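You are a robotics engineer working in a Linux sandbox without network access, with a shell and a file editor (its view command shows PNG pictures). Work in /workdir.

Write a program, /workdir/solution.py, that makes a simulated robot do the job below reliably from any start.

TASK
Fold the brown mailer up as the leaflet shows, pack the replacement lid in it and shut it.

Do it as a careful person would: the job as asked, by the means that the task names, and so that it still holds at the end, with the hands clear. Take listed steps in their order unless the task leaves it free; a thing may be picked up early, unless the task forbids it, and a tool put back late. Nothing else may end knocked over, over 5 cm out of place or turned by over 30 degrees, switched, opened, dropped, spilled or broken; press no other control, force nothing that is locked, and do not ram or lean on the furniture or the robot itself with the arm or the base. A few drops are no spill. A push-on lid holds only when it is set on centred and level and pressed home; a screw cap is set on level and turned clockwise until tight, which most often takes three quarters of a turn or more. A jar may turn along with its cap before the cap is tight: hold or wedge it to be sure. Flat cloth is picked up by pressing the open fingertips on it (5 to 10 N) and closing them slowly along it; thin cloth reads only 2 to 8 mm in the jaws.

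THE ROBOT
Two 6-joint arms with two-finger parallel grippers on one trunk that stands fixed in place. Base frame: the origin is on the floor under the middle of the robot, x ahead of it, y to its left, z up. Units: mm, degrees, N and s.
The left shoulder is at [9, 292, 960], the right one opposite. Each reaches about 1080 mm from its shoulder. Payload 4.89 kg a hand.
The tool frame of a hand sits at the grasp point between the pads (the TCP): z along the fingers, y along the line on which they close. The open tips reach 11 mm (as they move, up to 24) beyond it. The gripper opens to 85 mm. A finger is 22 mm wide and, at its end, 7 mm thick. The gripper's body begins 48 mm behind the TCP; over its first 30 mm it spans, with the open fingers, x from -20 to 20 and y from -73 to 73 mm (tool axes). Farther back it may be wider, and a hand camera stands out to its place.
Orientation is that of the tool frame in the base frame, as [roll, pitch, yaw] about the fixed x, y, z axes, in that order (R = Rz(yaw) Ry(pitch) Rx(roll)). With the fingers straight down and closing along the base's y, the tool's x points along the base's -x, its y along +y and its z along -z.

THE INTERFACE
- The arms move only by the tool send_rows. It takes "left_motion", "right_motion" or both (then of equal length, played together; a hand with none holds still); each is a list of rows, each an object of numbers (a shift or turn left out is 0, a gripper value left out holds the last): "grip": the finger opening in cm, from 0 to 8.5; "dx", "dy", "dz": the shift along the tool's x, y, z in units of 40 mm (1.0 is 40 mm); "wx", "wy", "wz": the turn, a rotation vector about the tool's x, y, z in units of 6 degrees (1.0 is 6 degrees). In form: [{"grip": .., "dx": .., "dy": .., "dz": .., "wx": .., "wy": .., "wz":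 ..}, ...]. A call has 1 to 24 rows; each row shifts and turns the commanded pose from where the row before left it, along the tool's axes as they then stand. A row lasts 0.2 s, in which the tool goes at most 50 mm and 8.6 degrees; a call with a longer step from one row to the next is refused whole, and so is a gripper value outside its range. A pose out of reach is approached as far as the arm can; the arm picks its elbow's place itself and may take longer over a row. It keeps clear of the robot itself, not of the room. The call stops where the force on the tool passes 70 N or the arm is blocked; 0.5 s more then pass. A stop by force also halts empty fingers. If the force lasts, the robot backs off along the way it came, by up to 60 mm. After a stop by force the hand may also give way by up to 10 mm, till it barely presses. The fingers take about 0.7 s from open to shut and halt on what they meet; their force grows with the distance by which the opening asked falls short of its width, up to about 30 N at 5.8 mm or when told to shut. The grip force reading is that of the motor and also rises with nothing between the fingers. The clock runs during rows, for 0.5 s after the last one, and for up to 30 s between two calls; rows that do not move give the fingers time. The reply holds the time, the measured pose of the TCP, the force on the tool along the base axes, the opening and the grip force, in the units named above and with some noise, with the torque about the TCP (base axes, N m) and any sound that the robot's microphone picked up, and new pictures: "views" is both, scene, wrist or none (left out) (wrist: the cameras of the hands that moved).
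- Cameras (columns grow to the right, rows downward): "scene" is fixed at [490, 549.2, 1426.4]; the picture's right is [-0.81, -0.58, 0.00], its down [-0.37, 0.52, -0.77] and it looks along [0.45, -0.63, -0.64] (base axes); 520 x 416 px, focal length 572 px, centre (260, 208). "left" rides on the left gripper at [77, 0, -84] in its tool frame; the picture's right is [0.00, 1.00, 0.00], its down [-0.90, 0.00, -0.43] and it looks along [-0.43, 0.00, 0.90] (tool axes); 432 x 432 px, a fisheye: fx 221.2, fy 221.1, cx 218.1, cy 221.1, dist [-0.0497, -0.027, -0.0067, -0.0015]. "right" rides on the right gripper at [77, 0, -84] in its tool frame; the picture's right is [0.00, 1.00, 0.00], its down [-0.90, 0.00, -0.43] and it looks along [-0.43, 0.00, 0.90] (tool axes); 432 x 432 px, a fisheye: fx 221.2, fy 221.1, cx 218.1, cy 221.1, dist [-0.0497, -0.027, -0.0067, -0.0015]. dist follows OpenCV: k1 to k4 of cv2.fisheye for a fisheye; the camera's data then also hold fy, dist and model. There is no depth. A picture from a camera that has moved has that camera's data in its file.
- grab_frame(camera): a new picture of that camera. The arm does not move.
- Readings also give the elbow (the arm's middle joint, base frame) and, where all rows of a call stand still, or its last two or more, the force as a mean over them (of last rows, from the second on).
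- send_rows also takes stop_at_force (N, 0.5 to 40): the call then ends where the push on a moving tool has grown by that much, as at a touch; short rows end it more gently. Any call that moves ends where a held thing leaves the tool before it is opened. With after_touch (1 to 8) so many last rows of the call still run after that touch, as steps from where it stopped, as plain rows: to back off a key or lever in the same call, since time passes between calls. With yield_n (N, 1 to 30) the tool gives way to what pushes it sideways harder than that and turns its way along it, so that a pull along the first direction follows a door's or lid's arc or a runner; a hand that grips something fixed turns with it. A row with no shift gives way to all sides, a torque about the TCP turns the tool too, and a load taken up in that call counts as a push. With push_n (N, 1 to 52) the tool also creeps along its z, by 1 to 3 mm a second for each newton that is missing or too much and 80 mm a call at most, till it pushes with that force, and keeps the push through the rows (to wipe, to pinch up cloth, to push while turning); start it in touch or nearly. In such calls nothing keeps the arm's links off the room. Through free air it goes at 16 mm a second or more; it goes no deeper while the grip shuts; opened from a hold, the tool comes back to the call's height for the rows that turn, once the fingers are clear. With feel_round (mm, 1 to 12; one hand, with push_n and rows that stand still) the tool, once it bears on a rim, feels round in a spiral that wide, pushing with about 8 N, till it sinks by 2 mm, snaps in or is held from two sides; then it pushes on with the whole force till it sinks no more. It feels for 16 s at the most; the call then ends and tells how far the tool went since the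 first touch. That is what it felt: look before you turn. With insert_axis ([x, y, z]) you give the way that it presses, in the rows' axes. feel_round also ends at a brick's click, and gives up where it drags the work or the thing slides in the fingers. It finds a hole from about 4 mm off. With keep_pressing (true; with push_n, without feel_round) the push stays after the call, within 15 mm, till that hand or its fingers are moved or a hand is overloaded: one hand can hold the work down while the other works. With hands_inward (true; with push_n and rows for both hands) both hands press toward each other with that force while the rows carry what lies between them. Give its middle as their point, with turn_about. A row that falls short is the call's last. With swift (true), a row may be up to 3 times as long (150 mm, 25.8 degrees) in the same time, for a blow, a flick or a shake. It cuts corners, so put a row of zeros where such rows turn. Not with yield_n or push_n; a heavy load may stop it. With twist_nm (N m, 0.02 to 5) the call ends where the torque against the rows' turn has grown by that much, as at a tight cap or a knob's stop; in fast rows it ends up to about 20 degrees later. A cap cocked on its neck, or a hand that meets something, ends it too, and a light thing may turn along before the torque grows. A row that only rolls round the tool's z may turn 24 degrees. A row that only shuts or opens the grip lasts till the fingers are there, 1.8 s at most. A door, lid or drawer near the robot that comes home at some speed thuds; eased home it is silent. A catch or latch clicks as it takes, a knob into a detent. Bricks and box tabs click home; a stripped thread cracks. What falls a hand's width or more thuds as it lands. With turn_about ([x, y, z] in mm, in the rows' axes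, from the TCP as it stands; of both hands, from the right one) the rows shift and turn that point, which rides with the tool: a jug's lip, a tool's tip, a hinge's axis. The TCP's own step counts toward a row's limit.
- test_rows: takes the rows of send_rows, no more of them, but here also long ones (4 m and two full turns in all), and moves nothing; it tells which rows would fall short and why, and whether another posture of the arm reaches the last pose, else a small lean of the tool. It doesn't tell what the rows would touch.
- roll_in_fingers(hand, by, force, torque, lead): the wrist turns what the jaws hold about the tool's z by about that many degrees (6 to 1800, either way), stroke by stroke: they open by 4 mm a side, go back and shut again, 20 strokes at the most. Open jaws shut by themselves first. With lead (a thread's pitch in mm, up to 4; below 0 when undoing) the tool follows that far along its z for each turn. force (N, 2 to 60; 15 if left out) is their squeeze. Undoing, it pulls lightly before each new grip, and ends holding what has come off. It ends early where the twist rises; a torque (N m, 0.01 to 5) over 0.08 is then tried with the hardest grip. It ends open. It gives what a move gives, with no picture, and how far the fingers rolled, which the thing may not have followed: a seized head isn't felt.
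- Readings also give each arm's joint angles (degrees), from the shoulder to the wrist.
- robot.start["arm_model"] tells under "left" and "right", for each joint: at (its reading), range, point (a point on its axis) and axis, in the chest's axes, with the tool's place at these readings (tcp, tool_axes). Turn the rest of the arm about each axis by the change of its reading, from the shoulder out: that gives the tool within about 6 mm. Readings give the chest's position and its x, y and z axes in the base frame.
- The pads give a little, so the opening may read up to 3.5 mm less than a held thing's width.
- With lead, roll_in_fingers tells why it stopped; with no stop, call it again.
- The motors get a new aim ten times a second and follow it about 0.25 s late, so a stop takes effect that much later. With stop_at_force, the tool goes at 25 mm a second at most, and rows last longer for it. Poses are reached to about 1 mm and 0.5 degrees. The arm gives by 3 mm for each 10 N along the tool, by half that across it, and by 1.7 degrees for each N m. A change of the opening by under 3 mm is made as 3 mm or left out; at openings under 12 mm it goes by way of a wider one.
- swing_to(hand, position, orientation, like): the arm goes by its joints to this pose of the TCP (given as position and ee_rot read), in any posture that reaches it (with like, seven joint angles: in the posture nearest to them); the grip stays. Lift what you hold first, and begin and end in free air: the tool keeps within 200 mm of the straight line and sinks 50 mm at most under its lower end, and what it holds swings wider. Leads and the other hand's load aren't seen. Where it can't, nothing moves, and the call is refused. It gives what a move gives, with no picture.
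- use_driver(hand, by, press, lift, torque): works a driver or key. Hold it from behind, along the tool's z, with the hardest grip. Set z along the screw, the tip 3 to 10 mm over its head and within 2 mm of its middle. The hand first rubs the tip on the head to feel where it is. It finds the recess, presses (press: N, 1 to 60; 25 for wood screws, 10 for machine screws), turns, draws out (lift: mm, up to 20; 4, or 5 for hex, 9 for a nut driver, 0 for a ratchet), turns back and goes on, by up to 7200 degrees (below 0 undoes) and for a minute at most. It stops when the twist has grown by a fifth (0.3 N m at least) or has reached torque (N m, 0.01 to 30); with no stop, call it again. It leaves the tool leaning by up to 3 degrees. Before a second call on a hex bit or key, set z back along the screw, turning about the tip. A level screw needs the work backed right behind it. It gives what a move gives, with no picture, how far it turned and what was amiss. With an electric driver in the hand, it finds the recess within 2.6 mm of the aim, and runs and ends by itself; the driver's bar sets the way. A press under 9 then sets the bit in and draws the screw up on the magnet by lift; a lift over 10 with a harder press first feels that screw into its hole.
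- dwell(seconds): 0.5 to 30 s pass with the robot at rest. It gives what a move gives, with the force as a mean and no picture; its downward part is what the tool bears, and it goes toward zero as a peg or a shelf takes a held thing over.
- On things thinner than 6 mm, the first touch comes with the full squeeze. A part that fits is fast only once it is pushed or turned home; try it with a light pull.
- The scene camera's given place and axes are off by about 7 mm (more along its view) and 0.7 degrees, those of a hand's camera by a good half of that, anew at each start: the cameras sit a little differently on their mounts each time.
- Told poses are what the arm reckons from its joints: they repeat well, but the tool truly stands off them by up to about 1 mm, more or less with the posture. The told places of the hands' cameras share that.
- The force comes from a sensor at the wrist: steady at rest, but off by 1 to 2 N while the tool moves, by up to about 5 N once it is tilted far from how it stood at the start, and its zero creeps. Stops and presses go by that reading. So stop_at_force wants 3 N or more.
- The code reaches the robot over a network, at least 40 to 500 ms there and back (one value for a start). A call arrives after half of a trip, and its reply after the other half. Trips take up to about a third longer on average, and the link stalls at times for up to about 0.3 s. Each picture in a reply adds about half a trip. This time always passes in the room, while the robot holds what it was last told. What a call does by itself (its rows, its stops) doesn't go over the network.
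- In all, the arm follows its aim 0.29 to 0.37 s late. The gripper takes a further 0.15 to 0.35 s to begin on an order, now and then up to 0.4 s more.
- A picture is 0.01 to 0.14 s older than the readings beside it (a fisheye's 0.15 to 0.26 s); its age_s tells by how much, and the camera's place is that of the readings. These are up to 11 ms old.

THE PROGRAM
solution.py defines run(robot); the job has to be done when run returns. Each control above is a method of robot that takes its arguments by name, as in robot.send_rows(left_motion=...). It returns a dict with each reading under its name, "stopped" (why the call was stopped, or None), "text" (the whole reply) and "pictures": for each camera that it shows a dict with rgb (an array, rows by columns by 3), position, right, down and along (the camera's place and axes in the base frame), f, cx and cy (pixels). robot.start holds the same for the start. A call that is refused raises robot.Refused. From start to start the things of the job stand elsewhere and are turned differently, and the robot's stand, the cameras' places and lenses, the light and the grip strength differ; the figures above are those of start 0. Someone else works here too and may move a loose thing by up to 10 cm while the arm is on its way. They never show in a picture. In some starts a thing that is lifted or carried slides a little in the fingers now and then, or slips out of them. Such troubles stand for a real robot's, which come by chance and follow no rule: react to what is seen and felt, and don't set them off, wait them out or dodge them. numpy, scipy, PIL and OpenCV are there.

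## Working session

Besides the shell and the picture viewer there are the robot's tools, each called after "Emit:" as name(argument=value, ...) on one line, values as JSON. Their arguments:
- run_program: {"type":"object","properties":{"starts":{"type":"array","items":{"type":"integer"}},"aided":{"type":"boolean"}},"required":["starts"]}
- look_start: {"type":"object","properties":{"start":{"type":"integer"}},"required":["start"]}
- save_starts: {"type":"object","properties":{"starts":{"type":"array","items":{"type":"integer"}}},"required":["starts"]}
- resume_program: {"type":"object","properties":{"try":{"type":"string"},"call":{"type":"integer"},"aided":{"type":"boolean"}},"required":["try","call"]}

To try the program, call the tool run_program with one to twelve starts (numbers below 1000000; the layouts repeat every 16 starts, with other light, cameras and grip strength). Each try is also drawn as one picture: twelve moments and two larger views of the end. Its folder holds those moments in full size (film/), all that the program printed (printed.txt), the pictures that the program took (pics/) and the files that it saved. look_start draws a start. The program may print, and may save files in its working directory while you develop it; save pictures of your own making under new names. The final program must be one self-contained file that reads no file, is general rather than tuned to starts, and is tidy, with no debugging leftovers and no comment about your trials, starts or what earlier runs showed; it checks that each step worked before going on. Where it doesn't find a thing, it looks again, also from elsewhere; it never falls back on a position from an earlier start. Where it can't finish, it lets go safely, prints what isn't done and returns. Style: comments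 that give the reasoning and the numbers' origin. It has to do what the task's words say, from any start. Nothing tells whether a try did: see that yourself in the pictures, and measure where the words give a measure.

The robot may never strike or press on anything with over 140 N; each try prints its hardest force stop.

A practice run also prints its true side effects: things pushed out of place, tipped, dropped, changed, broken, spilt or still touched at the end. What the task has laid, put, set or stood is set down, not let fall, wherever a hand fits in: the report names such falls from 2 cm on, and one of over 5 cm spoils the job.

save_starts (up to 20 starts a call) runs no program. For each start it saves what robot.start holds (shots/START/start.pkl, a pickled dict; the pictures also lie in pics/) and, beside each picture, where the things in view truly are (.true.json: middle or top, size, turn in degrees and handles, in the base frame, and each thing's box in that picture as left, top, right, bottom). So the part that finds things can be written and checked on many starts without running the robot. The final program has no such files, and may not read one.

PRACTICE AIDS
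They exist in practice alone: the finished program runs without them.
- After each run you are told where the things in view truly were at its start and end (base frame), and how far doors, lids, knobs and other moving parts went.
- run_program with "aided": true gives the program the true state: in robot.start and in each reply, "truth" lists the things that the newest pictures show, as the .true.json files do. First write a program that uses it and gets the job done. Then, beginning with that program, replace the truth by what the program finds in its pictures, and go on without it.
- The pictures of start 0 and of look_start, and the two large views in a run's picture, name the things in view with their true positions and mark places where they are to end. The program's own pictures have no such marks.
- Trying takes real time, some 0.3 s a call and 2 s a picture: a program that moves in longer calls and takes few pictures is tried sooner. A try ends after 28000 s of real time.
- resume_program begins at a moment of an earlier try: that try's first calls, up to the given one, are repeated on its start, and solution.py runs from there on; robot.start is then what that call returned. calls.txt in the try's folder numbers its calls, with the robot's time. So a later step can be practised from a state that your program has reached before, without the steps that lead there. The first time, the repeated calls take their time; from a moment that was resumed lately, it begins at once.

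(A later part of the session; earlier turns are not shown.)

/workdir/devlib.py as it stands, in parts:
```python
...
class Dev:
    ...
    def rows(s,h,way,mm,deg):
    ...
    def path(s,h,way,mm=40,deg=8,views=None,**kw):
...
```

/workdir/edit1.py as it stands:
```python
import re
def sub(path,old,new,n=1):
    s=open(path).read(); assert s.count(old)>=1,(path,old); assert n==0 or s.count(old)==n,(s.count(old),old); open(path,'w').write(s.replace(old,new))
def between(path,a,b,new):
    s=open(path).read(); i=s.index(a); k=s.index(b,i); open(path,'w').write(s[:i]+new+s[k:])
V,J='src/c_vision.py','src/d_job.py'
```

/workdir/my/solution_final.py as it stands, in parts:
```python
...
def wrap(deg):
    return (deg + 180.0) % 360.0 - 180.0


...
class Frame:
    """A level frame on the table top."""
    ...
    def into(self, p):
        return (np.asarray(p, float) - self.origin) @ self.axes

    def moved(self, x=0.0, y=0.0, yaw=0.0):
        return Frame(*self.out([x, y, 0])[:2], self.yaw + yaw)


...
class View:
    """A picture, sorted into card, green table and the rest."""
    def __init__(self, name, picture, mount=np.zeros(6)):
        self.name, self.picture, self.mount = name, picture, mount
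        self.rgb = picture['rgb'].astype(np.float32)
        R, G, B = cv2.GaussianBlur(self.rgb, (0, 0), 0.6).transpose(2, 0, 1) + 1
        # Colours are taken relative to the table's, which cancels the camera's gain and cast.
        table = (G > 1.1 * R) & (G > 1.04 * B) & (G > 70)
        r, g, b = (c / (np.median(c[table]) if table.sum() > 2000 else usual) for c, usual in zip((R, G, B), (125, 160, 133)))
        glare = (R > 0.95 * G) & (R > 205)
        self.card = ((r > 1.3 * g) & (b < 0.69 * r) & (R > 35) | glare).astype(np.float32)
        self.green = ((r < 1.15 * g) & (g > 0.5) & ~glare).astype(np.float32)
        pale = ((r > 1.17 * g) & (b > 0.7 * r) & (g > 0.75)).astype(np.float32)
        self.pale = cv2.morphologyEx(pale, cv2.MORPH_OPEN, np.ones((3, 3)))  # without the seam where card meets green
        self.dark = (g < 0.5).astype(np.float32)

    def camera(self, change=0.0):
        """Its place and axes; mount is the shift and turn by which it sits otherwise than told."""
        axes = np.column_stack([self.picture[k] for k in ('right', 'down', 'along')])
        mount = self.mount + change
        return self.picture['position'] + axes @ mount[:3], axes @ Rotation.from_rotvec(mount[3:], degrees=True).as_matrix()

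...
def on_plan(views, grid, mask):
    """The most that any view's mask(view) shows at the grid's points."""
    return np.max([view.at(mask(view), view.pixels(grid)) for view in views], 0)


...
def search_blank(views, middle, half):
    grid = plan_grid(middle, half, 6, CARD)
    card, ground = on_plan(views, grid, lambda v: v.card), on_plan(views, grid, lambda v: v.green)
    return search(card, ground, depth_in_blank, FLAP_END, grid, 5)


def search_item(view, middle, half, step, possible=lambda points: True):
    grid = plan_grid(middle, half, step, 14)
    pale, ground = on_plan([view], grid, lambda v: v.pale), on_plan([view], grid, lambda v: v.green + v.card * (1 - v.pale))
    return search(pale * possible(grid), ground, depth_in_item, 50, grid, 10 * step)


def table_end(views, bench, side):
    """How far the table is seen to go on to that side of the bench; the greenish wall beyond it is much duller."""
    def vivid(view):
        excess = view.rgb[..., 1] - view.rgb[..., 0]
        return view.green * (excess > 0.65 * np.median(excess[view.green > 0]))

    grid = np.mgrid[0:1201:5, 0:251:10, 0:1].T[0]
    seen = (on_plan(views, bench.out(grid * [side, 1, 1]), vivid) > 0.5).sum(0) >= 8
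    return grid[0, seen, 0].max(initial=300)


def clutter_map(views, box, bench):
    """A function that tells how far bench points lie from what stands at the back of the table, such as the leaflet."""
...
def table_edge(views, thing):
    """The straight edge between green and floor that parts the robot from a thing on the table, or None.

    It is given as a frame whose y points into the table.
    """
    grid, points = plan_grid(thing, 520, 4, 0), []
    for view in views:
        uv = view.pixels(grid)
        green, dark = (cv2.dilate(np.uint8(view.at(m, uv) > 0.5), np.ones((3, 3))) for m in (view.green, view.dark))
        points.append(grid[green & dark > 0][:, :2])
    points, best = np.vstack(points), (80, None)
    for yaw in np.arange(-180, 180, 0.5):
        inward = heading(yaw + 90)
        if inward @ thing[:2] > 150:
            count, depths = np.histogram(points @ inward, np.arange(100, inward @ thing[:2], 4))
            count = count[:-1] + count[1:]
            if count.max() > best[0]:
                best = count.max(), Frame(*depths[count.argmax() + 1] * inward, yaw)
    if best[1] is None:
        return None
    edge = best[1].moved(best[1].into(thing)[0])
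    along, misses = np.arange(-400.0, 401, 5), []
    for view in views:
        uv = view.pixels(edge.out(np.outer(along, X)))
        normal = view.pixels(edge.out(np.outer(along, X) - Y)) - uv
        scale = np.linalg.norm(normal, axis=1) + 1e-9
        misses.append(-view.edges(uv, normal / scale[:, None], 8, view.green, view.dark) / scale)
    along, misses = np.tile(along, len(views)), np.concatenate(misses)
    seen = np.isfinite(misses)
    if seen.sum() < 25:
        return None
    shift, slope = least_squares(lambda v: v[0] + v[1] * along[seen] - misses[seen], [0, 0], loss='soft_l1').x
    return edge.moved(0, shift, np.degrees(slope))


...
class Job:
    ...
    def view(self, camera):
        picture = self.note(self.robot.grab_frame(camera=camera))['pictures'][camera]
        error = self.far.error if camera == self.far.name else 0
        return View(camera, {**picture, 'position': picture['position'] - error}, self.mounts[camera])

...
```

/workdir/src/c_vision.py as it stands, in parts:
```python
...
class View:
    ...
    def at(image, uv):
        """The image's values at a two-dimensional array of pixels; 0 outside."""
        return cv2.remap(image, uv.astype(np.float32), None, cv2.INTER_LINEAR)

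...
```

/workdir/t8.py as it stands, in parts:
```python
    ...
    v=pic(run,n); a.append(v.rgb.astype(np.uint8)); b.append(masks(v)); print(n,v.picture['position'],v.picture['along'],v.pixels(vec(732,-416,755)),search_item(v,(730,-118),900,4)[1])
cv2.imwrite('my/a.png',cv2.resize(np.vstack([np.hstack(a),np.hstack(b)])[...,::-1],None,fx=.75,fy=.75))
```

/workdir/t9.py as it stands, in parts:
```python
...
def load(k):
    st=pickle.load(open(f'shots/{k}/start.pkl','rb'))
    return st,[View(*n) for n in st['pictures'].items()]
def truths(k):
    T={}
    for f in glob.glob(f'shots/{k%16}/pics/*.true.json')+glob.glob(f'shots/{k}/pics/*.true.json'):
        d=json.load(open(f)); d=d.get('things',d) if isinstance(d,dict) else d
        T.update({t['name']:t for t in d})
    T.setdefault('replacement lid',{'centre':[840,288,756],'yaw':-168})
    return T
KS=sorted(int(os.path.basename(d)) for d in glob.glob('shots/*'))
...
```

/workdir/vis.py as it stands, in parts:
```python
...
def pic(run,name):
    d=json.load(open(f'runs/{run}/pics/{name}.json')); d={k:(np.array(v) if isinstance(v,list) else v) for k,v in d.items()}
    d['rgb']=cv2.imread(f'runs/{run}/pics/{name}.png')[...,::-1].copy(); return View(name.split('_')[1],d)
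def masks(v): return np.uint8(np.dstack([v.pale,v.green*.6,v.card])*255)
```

```bash
cd /workdir && cat > t10.py <<'E'
from t9 import *
from vis import masks
ks=list(map(int,sys.argv[1:])); rows=[]
for k in ks:
    st,views=load(k)
    r=[cv2.resize(np.uint8(im),(200,200)) for v in views for im in(v.rgb,masks(v)+np.uint8(v.dark*50)[...,None])]
    r=np.hstack(r)[...,::-1].copy(); cv2.putText(r,str(k),(2,14),0,.6,(0,255,255)); rows.append(r)
cv2.imwrite('my/a.png',np.vstack(rows))
E
cat > t11.py <<'E'
from t9 import *
# true table colour (median over projected table points) against the estimate, and wall colours
out=[]
for k in KS:
    st,views=load(k)
    for v in views:
        R,G,B=cv2.GaussianBlur(v.rgb,(0,0),.6).transpose(2,0,1)+1
        t=(G>1.1*R)&(G>1.04*B)&(G>70); ex=G-R
        t2=t&(ex>0.55*np.percentile(ex[t],97)) if t.sum() else t
        out.append([k,['scene','right','left'].index(v.name),t.sum(),t2.sum(),*[np.median(c[t]) for c in(R,G,B)],*[np.median(c[t2]) for c in(R,G,B)]])
o=np.array(out)
for c in range(3):
    q=o[o[:,1]==c]; print(c,'n',np.percentile(q[:,3],[0,5,50]),'G',np.percentile(q[:,8],[0,5,50,95,100]),'G/R',np.round(np.percentile(q[:,8]/q[:,7],[0,5,50,95,100])*100),'G/B',np.round(np.percentile(q[:,8]/q[:,9],[0,5,50,95,100])*100))
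print(o[np.abs(o[:,5]-o[:,8])>12].astype(int))
E
python3 t11.py; python3 t10.py 101 123 135 139 145 161
```

```text
0 n [22981.  41292.2 62192. ] G [ 82.3  92.3 106.3 122.2 140.2] G/R [119. 124. 132. 140. 149.] G/B [110. 112. 122. 129. 137.]
1 n [ 5421.   9377.5 16939. ] G [144.1 151.7 190.6 232.  252.6] G/R [115. 119. 126. 135. 143.] G/B [106. 110. 118. 125. 130.]
2 n [17320. 24828. 38810.] G [135.9 141.3 176.7 228.1 255. ] G/R [115. 121. 128. 137. 141.] G/B [108. 112. 119. 127. 135.]
[[    4     1 46416 10074    74    86    80   138   181   154]
 [    6     1 65973 40966   141   180   150   160   201   168]
 [    9     1 51525 14590    99   111   104   166   214   185]
 [   13     1 49082 14209    77    89    84   125   167   142]
 [   14     1 13655 10120   166   206   171   175   219   181]
 [   33     1 45178 15890    98   112   106   162   214   186]
 [  102     1 67290 44812   127   164   133   142   180   147]
 [  104     1 57285 19814    71    82    77   112   151   132]
 [  105     1 33098 18713   131   171   136   151   192   155]
 [  107     1 53647 22042   104   118   111   165   216   186]
 [  109     1 26260 14628    97   130   111   109   144   125]
 [  113     1 43194 17275   107   125   119   167   224   196]
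 [  115     1 34776  7958    93   104    93   152   194   158]
 [  121     1 39056 14223    78    87    79   126   163   134]
 [  123     1 56060 33217   138   176   146   158   199   166]
 [  124     1 59257 34982   108   149   124   129   173   147]
 [  125     1 21146 15037   166   208   177   176   221   189]
 [  132     1 22839 14056   139   176   149   150   189   160]
 [  136     1 53565 13628    79    99    93   132   189   162]
 [  141     1 27102 13563   155   195   163   195   243   203]
 [  142     1 34915 12949    81    91    85   125   161   137]
 [  146     1 51974 29076   173   225   194   196   249   218]
 [  147     1 30076 11927    73    85    80   112   151   129]
 [  149     1 47420  9438    95   107   101   149   196   170]
 [  151     1 39311 11586    89    99    93   155   198   170]
 [  153     1 15643  9655   150   192   161   170   214   181]
 [  155     1 60761 29491   107   130   116   173   228   196]
 [  156     1 54283 34487   150   197   170   162   212   183]
 [  160     1 40354 21127   139   180   148   166   210   173]
 [  166     1 69982 44776   128   168   142   145   186   158]
 [  167     1 56070 15006    82    93    84   130   171   142]
 [  169     1 25904 14415   133   169   142   154   194   164]
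 [  171     1 52975 31844   102   135   110   118   151   125]
 [  172     1 51639 32725   124   163   140   139   180   155]
 [  173     1 41163 14351    93   107   102   177   231   200]
 [  174     1 36682 14254    81    93    88   138   181   157]
 [  175     1 59090 36475   133   185   162   152   206   181]
 [  178     1 68248 44471   131   170   145   150   190   163]
 [  178     2 38413 24955   136   184   156   146   196   167]]
```

View /workdir/my/a.png

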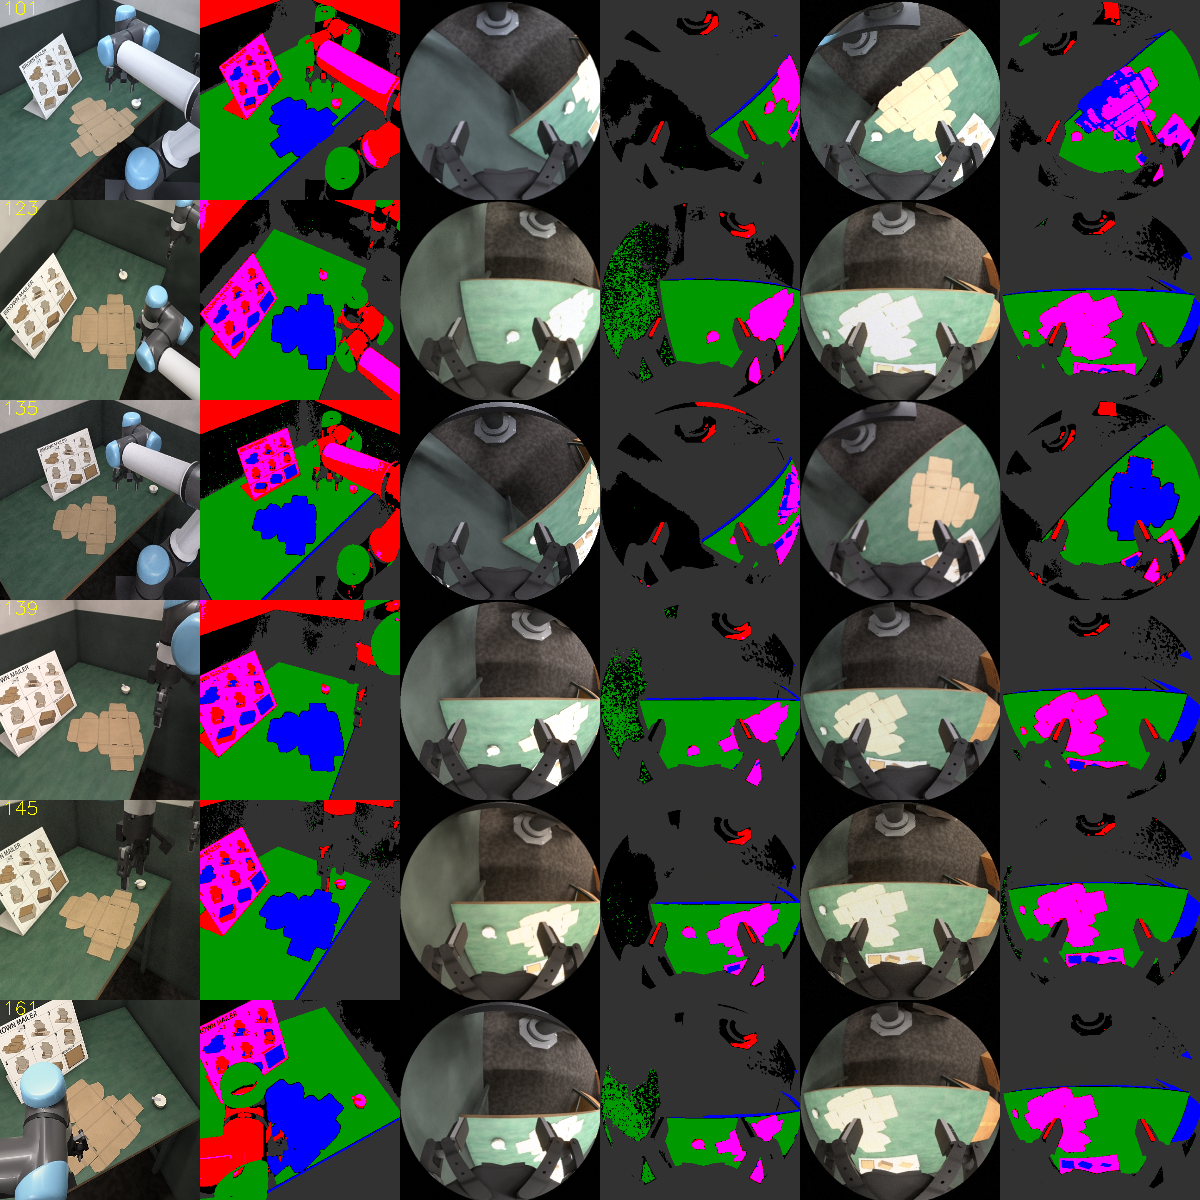

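```bash
cd /workdir && cat > e.py <<'E'
from edit1 import *
between(V,"        table = (G > 1.1 * R)","        pale = (",'''        table = (G > 1.1 * R) & (G > 1.04 * B) & (G > 70)
        if table.sum() > 2000:  # the wall is greenish too, but a third as vivid
            table &= G - R > 0.55 * np.percentile((G - R)[table], 97)
        R0, G0, B0 = (np.median(c[table]) for c in (R, G, B)) if table.sum() > 1000 else (125, 160, 133)
        r, g, b = R / R0, G / G0, B / B0
        glare = (R > 0.95 * G) & (R > 205)
        self.card = ((r > 1.3 * g) & (b < 0.69 * r) & (R > 35) | glare).astype(np.float32)
        self.green = ((r < 1.15 * g) & (b < 1.2 * g) & (g > 0.5) & (G - R > 0.4 * (G0 - R0)) & ~glare).astype(np.float32)
''')
between(V,'''    """How far the table is seen to go on''',"    return grid[0, seen, 0]",'''    """How far the table is seen to go on to that side of the bench."""
    grid = np.mgrid[0:1201:5, 0:251:10, 0:1].T[0]
    seen = (on_plan(views, bench.out(grid * [side, 1, 1]), lambda v: v.solid_green) > 0.5).sum(0) >= 8
''')
sub(V,"        pale = ((r > 1.17","        self.solid_green = cv2.morphologyEx(self.green, cv2.MORPH_OPEN, np.ones((7, 7)))  # without specks of grain\n        pale = ((r > 1.17")
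between(V,"        green, dark = (cv2.dilate(","    points, best = np.vstack",'''        green, dark = (np.uint8(view.at(mask, uv) > 0.5) for mask in (view.solid_green, view.dark))
        rim = green - cv2.erode(green, np.ones((3, 3)))
        points.append(grid[rim & cv2.dilate(dark, np.ones((13, 13))) > 0][:, :2])  # the table's brown band may lie between
''')
sub(V,"points, best = np.vstack(points), (80, None)","points, best = np.vstack(points), (50, None)")
sub(V,"8, view.green, view.dark) / scale)","8, view.green, 1 - view.green) / scale)")
E
python3 e.py; time OMP_NUM_THREADS=1 python3 t9.py
```

```text
96 min score 1.1790969
real	1m26.541s
user	2m47.848s
sys	0m2.484s
```

```bash
cd /workdir && cat > t12.py <<'E'
from t9 import *
def one(k):
    st,views=load(k); T=truths(k); b=T['brown mailer']; it=T['replacement lid']; c=Frame(*it['centre'][:2],it['yaw']).moved(7).origin
    A=k%16 in(0,1,2,6,10,11,12,15); bench=Frame(625,250,-90) if A else Frame(587,364,-45) if k%16 in(3,5,7) else Frame(559,327,-45); end=840 if A else 380
    def on(p):
        x,y,_=np.moveaxis(bench.into(p),-1,0); return (y>-45)&(x<end+30)
    o=[]
    for v in views:
        f,s1=search_item(v,c,24,4); f,s0=search_item(v,b['centre'],900,4,lambda p:on(p)&(np.linalg.norm(p-c,axis=-1)>70))
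        o+=[s1,s0]
    return [k]+o
if __name__=='__main__':
    from multiprocessing import Pool
    R=np.array(Pool(2).map(one,KS)); np.set_printoptions(precision=2)
    for i,n in enumerate(('scene','right','left')): print(n,'true',np.percentile(R[:,1+2*i],[0,10,25,50,75,100]),'false',np.percentile(R[:,2+2*i],[0,50,90,97,100]))
    t=R[:,1::2].max(1); f=R[:,2::2].max(1); print('best true',np.percentile(t,[0,3,10,25,50]),'false',np.percentile(f,[50,90,97,100]),'false wins',R[f>t,0])
E
time OMP_NUM_THREADS=1 python3 t12.py
cat > t13.py <<'E'
from vis import *
import os
def one(r):
    run=os.path.basename(r); S=pickle.load(open(r+'/states.pkl','rb')); d=S[min(S)]; bench=Frame(*d['bench'])
    fs=sorted(glob.glob(r+'/pics/*_left.png'),key=lambda f:int(os.path.basename(f).split('_')[0]))
    views=[pic(run,os.path.basename(f)[:-4]) for f in fs[1:4]]
    box,score=search_blank(views[-1:],views[0].camera()[0],400); fit=Fit(views,box,calibrate=True)
    views=[View(v.name,v.picture,fit.mount) for v in views]
    e=table_edge(views,fit.box.out([*MIDDLE,0])); gap=clutter_map(views,fit.box,bench)
    o='%s %.2f %.2f end %d edge %.1f %.1f gap %s |'%(run,score,fit.match,table_end(views,bench,1),e.into(bench.origin)[1],wrap(e.yaw-bench.yaw),gap(np.array([[0,276.],[218,283],[-200,276]])).round())
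    D=pickle.load(open(r+'/data.pkl','rb')); ms=[];err=[]
    for d in D[::2]:
        vs=[View(n,p,d['mounts'][n]) for n,p in d['views']]; known={**d['known'],**d['aims']}
        f=Fit(vs,Frame(*d['prior']),{n:a for n,(a,t) in known.items()},{n:t/2 for n,(a,t) in known.items()}); ms.append(f.match)
        if d['box']: err.append(Frame(*d['box']).into(f.box.origin)[:2])
    return o+' match %.2f..%.2f err sd %s'%(min(ms),max(ms),np.std(err,0))
if __name__=='__main__':
    from multiprocessing import Pool
    for o in Pool(2).map(one,[r for r in sorted(glob.glob('runs/07[35]_*')) if os.path.exists(r+'/states.pkl')]): print(o)
E
time OMP_NUM_THREADS=1 python3 t13.py
```

```text
scene true [-1.   -0.88 -0.64 -0.26  0.31  1.25] false [0.59 0.81 0.95 1.02 1.04]
right true [-0.98 -0.9  -0.82 -0.63 -0.28  0.85] false [0.58 0.87 1.01 1.1  1.25]
left true [-0.99 -0.9  -0.8  -0.61 -0.1   0.83] false [0.62 0.85 1.03 1.11 1.41]
best true [-0.89 -0.64 -0.49 -0.3   0.04] false [0.95 1.09 1.18 1.41] false wins [  0.   1.   2.   3.   4.   6.   7.   8.   9.  10.  11.  12.  13.  14.  15.  33. 101. 102. 103. 104. 105. 106. 107. 108. 109. 110. 111. 112. 113. 114. 115. 117. 118. 119. 120. 121. 122. 123. 124.
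 125. 126. 127. 128. 129. 130. 131. 132. 133. 134. 135. 136. 137. 138. 139. 140. 141. 142. 143. 144. 145. 146. 147. 148. 149. 150. 151. 152. 153. 154. 155. 156. 157. 158. 159. 160. 161. 162. 163.
 164. 165. 166. 167. 168. 169. 170. 171. 172. 173. 174. 175. 176. 177. 178.]
073_start17 1.45 0.82 end 830 edge 34.3 -0.0 gap [120. 147. 197.] | match 0.84..0.95 err sd [0.3 0.3]
073_start20 1.41 0.85 end 375 edge 32.8 -0.0 gap [186. 265. 168.] | match 0.87..0.96 err sd [0.3 0.3]
073_start22 1.41 0.84 end 840 edge 36.5 0.0 gap [236. 222. 197.] | match 0.86..0.95 err sd [0.3 0.5]
073_start23 1.52 0.88 end 380 edge 34.4 -0.1 gap [204. 235. 216.] | match 0.86..0.97 err sd [0.2 0.5]
073_start27 1.41 0.82 end 840 edge 35.5 -0.1 gap [198. 169. 191.] | match 0.84..0.95 err sd [0.2 0.6]
073_start45 1.50 0.87 end 380 edge 32.9 -0.1 gap [222. 336. 228.] | match 0.84..0.95 err sd [0.3 0.5]
075_start16 1.49 0.85 end 840 edge 36.1 -0.0 gap [270. 252. 189.] | match 0.87..0.97 err sd [0.2 0.4]
075_start19 1.35 0.85 end 390 edge 36.2 0.1 gap [170. 237. 209.] | match 0.83..0.95 err sd [0.2 0.4]
075_start21 1.47 0.86 end 385 edge 35.6 0.1 gap [216. 242. 151.] | match 0.83..0.95 err sd [0.3 0.5]
075_start28 1.56 0.85 end 835 edge 35.3 -0.0 gap [216. 240. 216.] | match 0.86..0.95 err sd [0.2 0.4]
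075_start43 1.44 0.83 end 830 edge 35.8 0.0 gap [198. 173. 205.] | match 0.85..0.94 err sd [0.2 0.2]
real	0m35.122s
user	1m4.544s
sys	0m3.744s

real	0m39.202s
user	1m10.969s
sys	0m0.370s
```

```bash
cd /workdir && ls && wc -l src/*.py && cat build
```

```text
__pycache__
brief
build
cam.py
chk.py
dev.py
devlib.py
e.py
edit1.py
fake.py
kin.py
lastlog
logs
my
o1.txt
o2.txt
pics
runs
sheet.py
shots
solution.py
src
start0
t1.py
t10.py
t11.py
t12.py
t13.py
t2.py
t3.py
t4.py
t5.py
t6.py
t7.py
t8.py
t9.py
vis.py
  139 src/a_geo.py
   99 src/b2_push.py
  146 src/b_motion.py
  279 src/c_vision.py
  932 src/d_job.py
 1595 total
#!/usr/bin/env python3
# src/*.py -> my/solution_final.py (self-contained, without the development hooks); with an argument also -> solution.py
import glob,re,sys,shutil
s=''.join(open(f).read() for f in sorted(glob.glob('/workdir/src/*.py')))
s=s.replace("    def mark(self, what):\n        pass\n\n","")
s=re.sub(r'^ *self\.mark\(.*\)\n','',s,flags=re.M)
s=re.sub(r'^.*# DEV\n','',s,flags=re.M)
s=re.sub(r'\n{4,}','\n\n\n',s)
s=re.sub(r'(?<!\n)\n\n(# -{60,})',r'\n\n\n\1',s)
assert 'mark(' not in s
compile(s,'x','exec')
open('/workdir/my/solution_final.py','w').write(s)
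if sys.argv[1:]: shutil.copy('/workdir/my/solution_final.py','/workdir/solution.py')
print(s.count('\n'),'lines; longest',max(map(len,s.split('\n'))))
```

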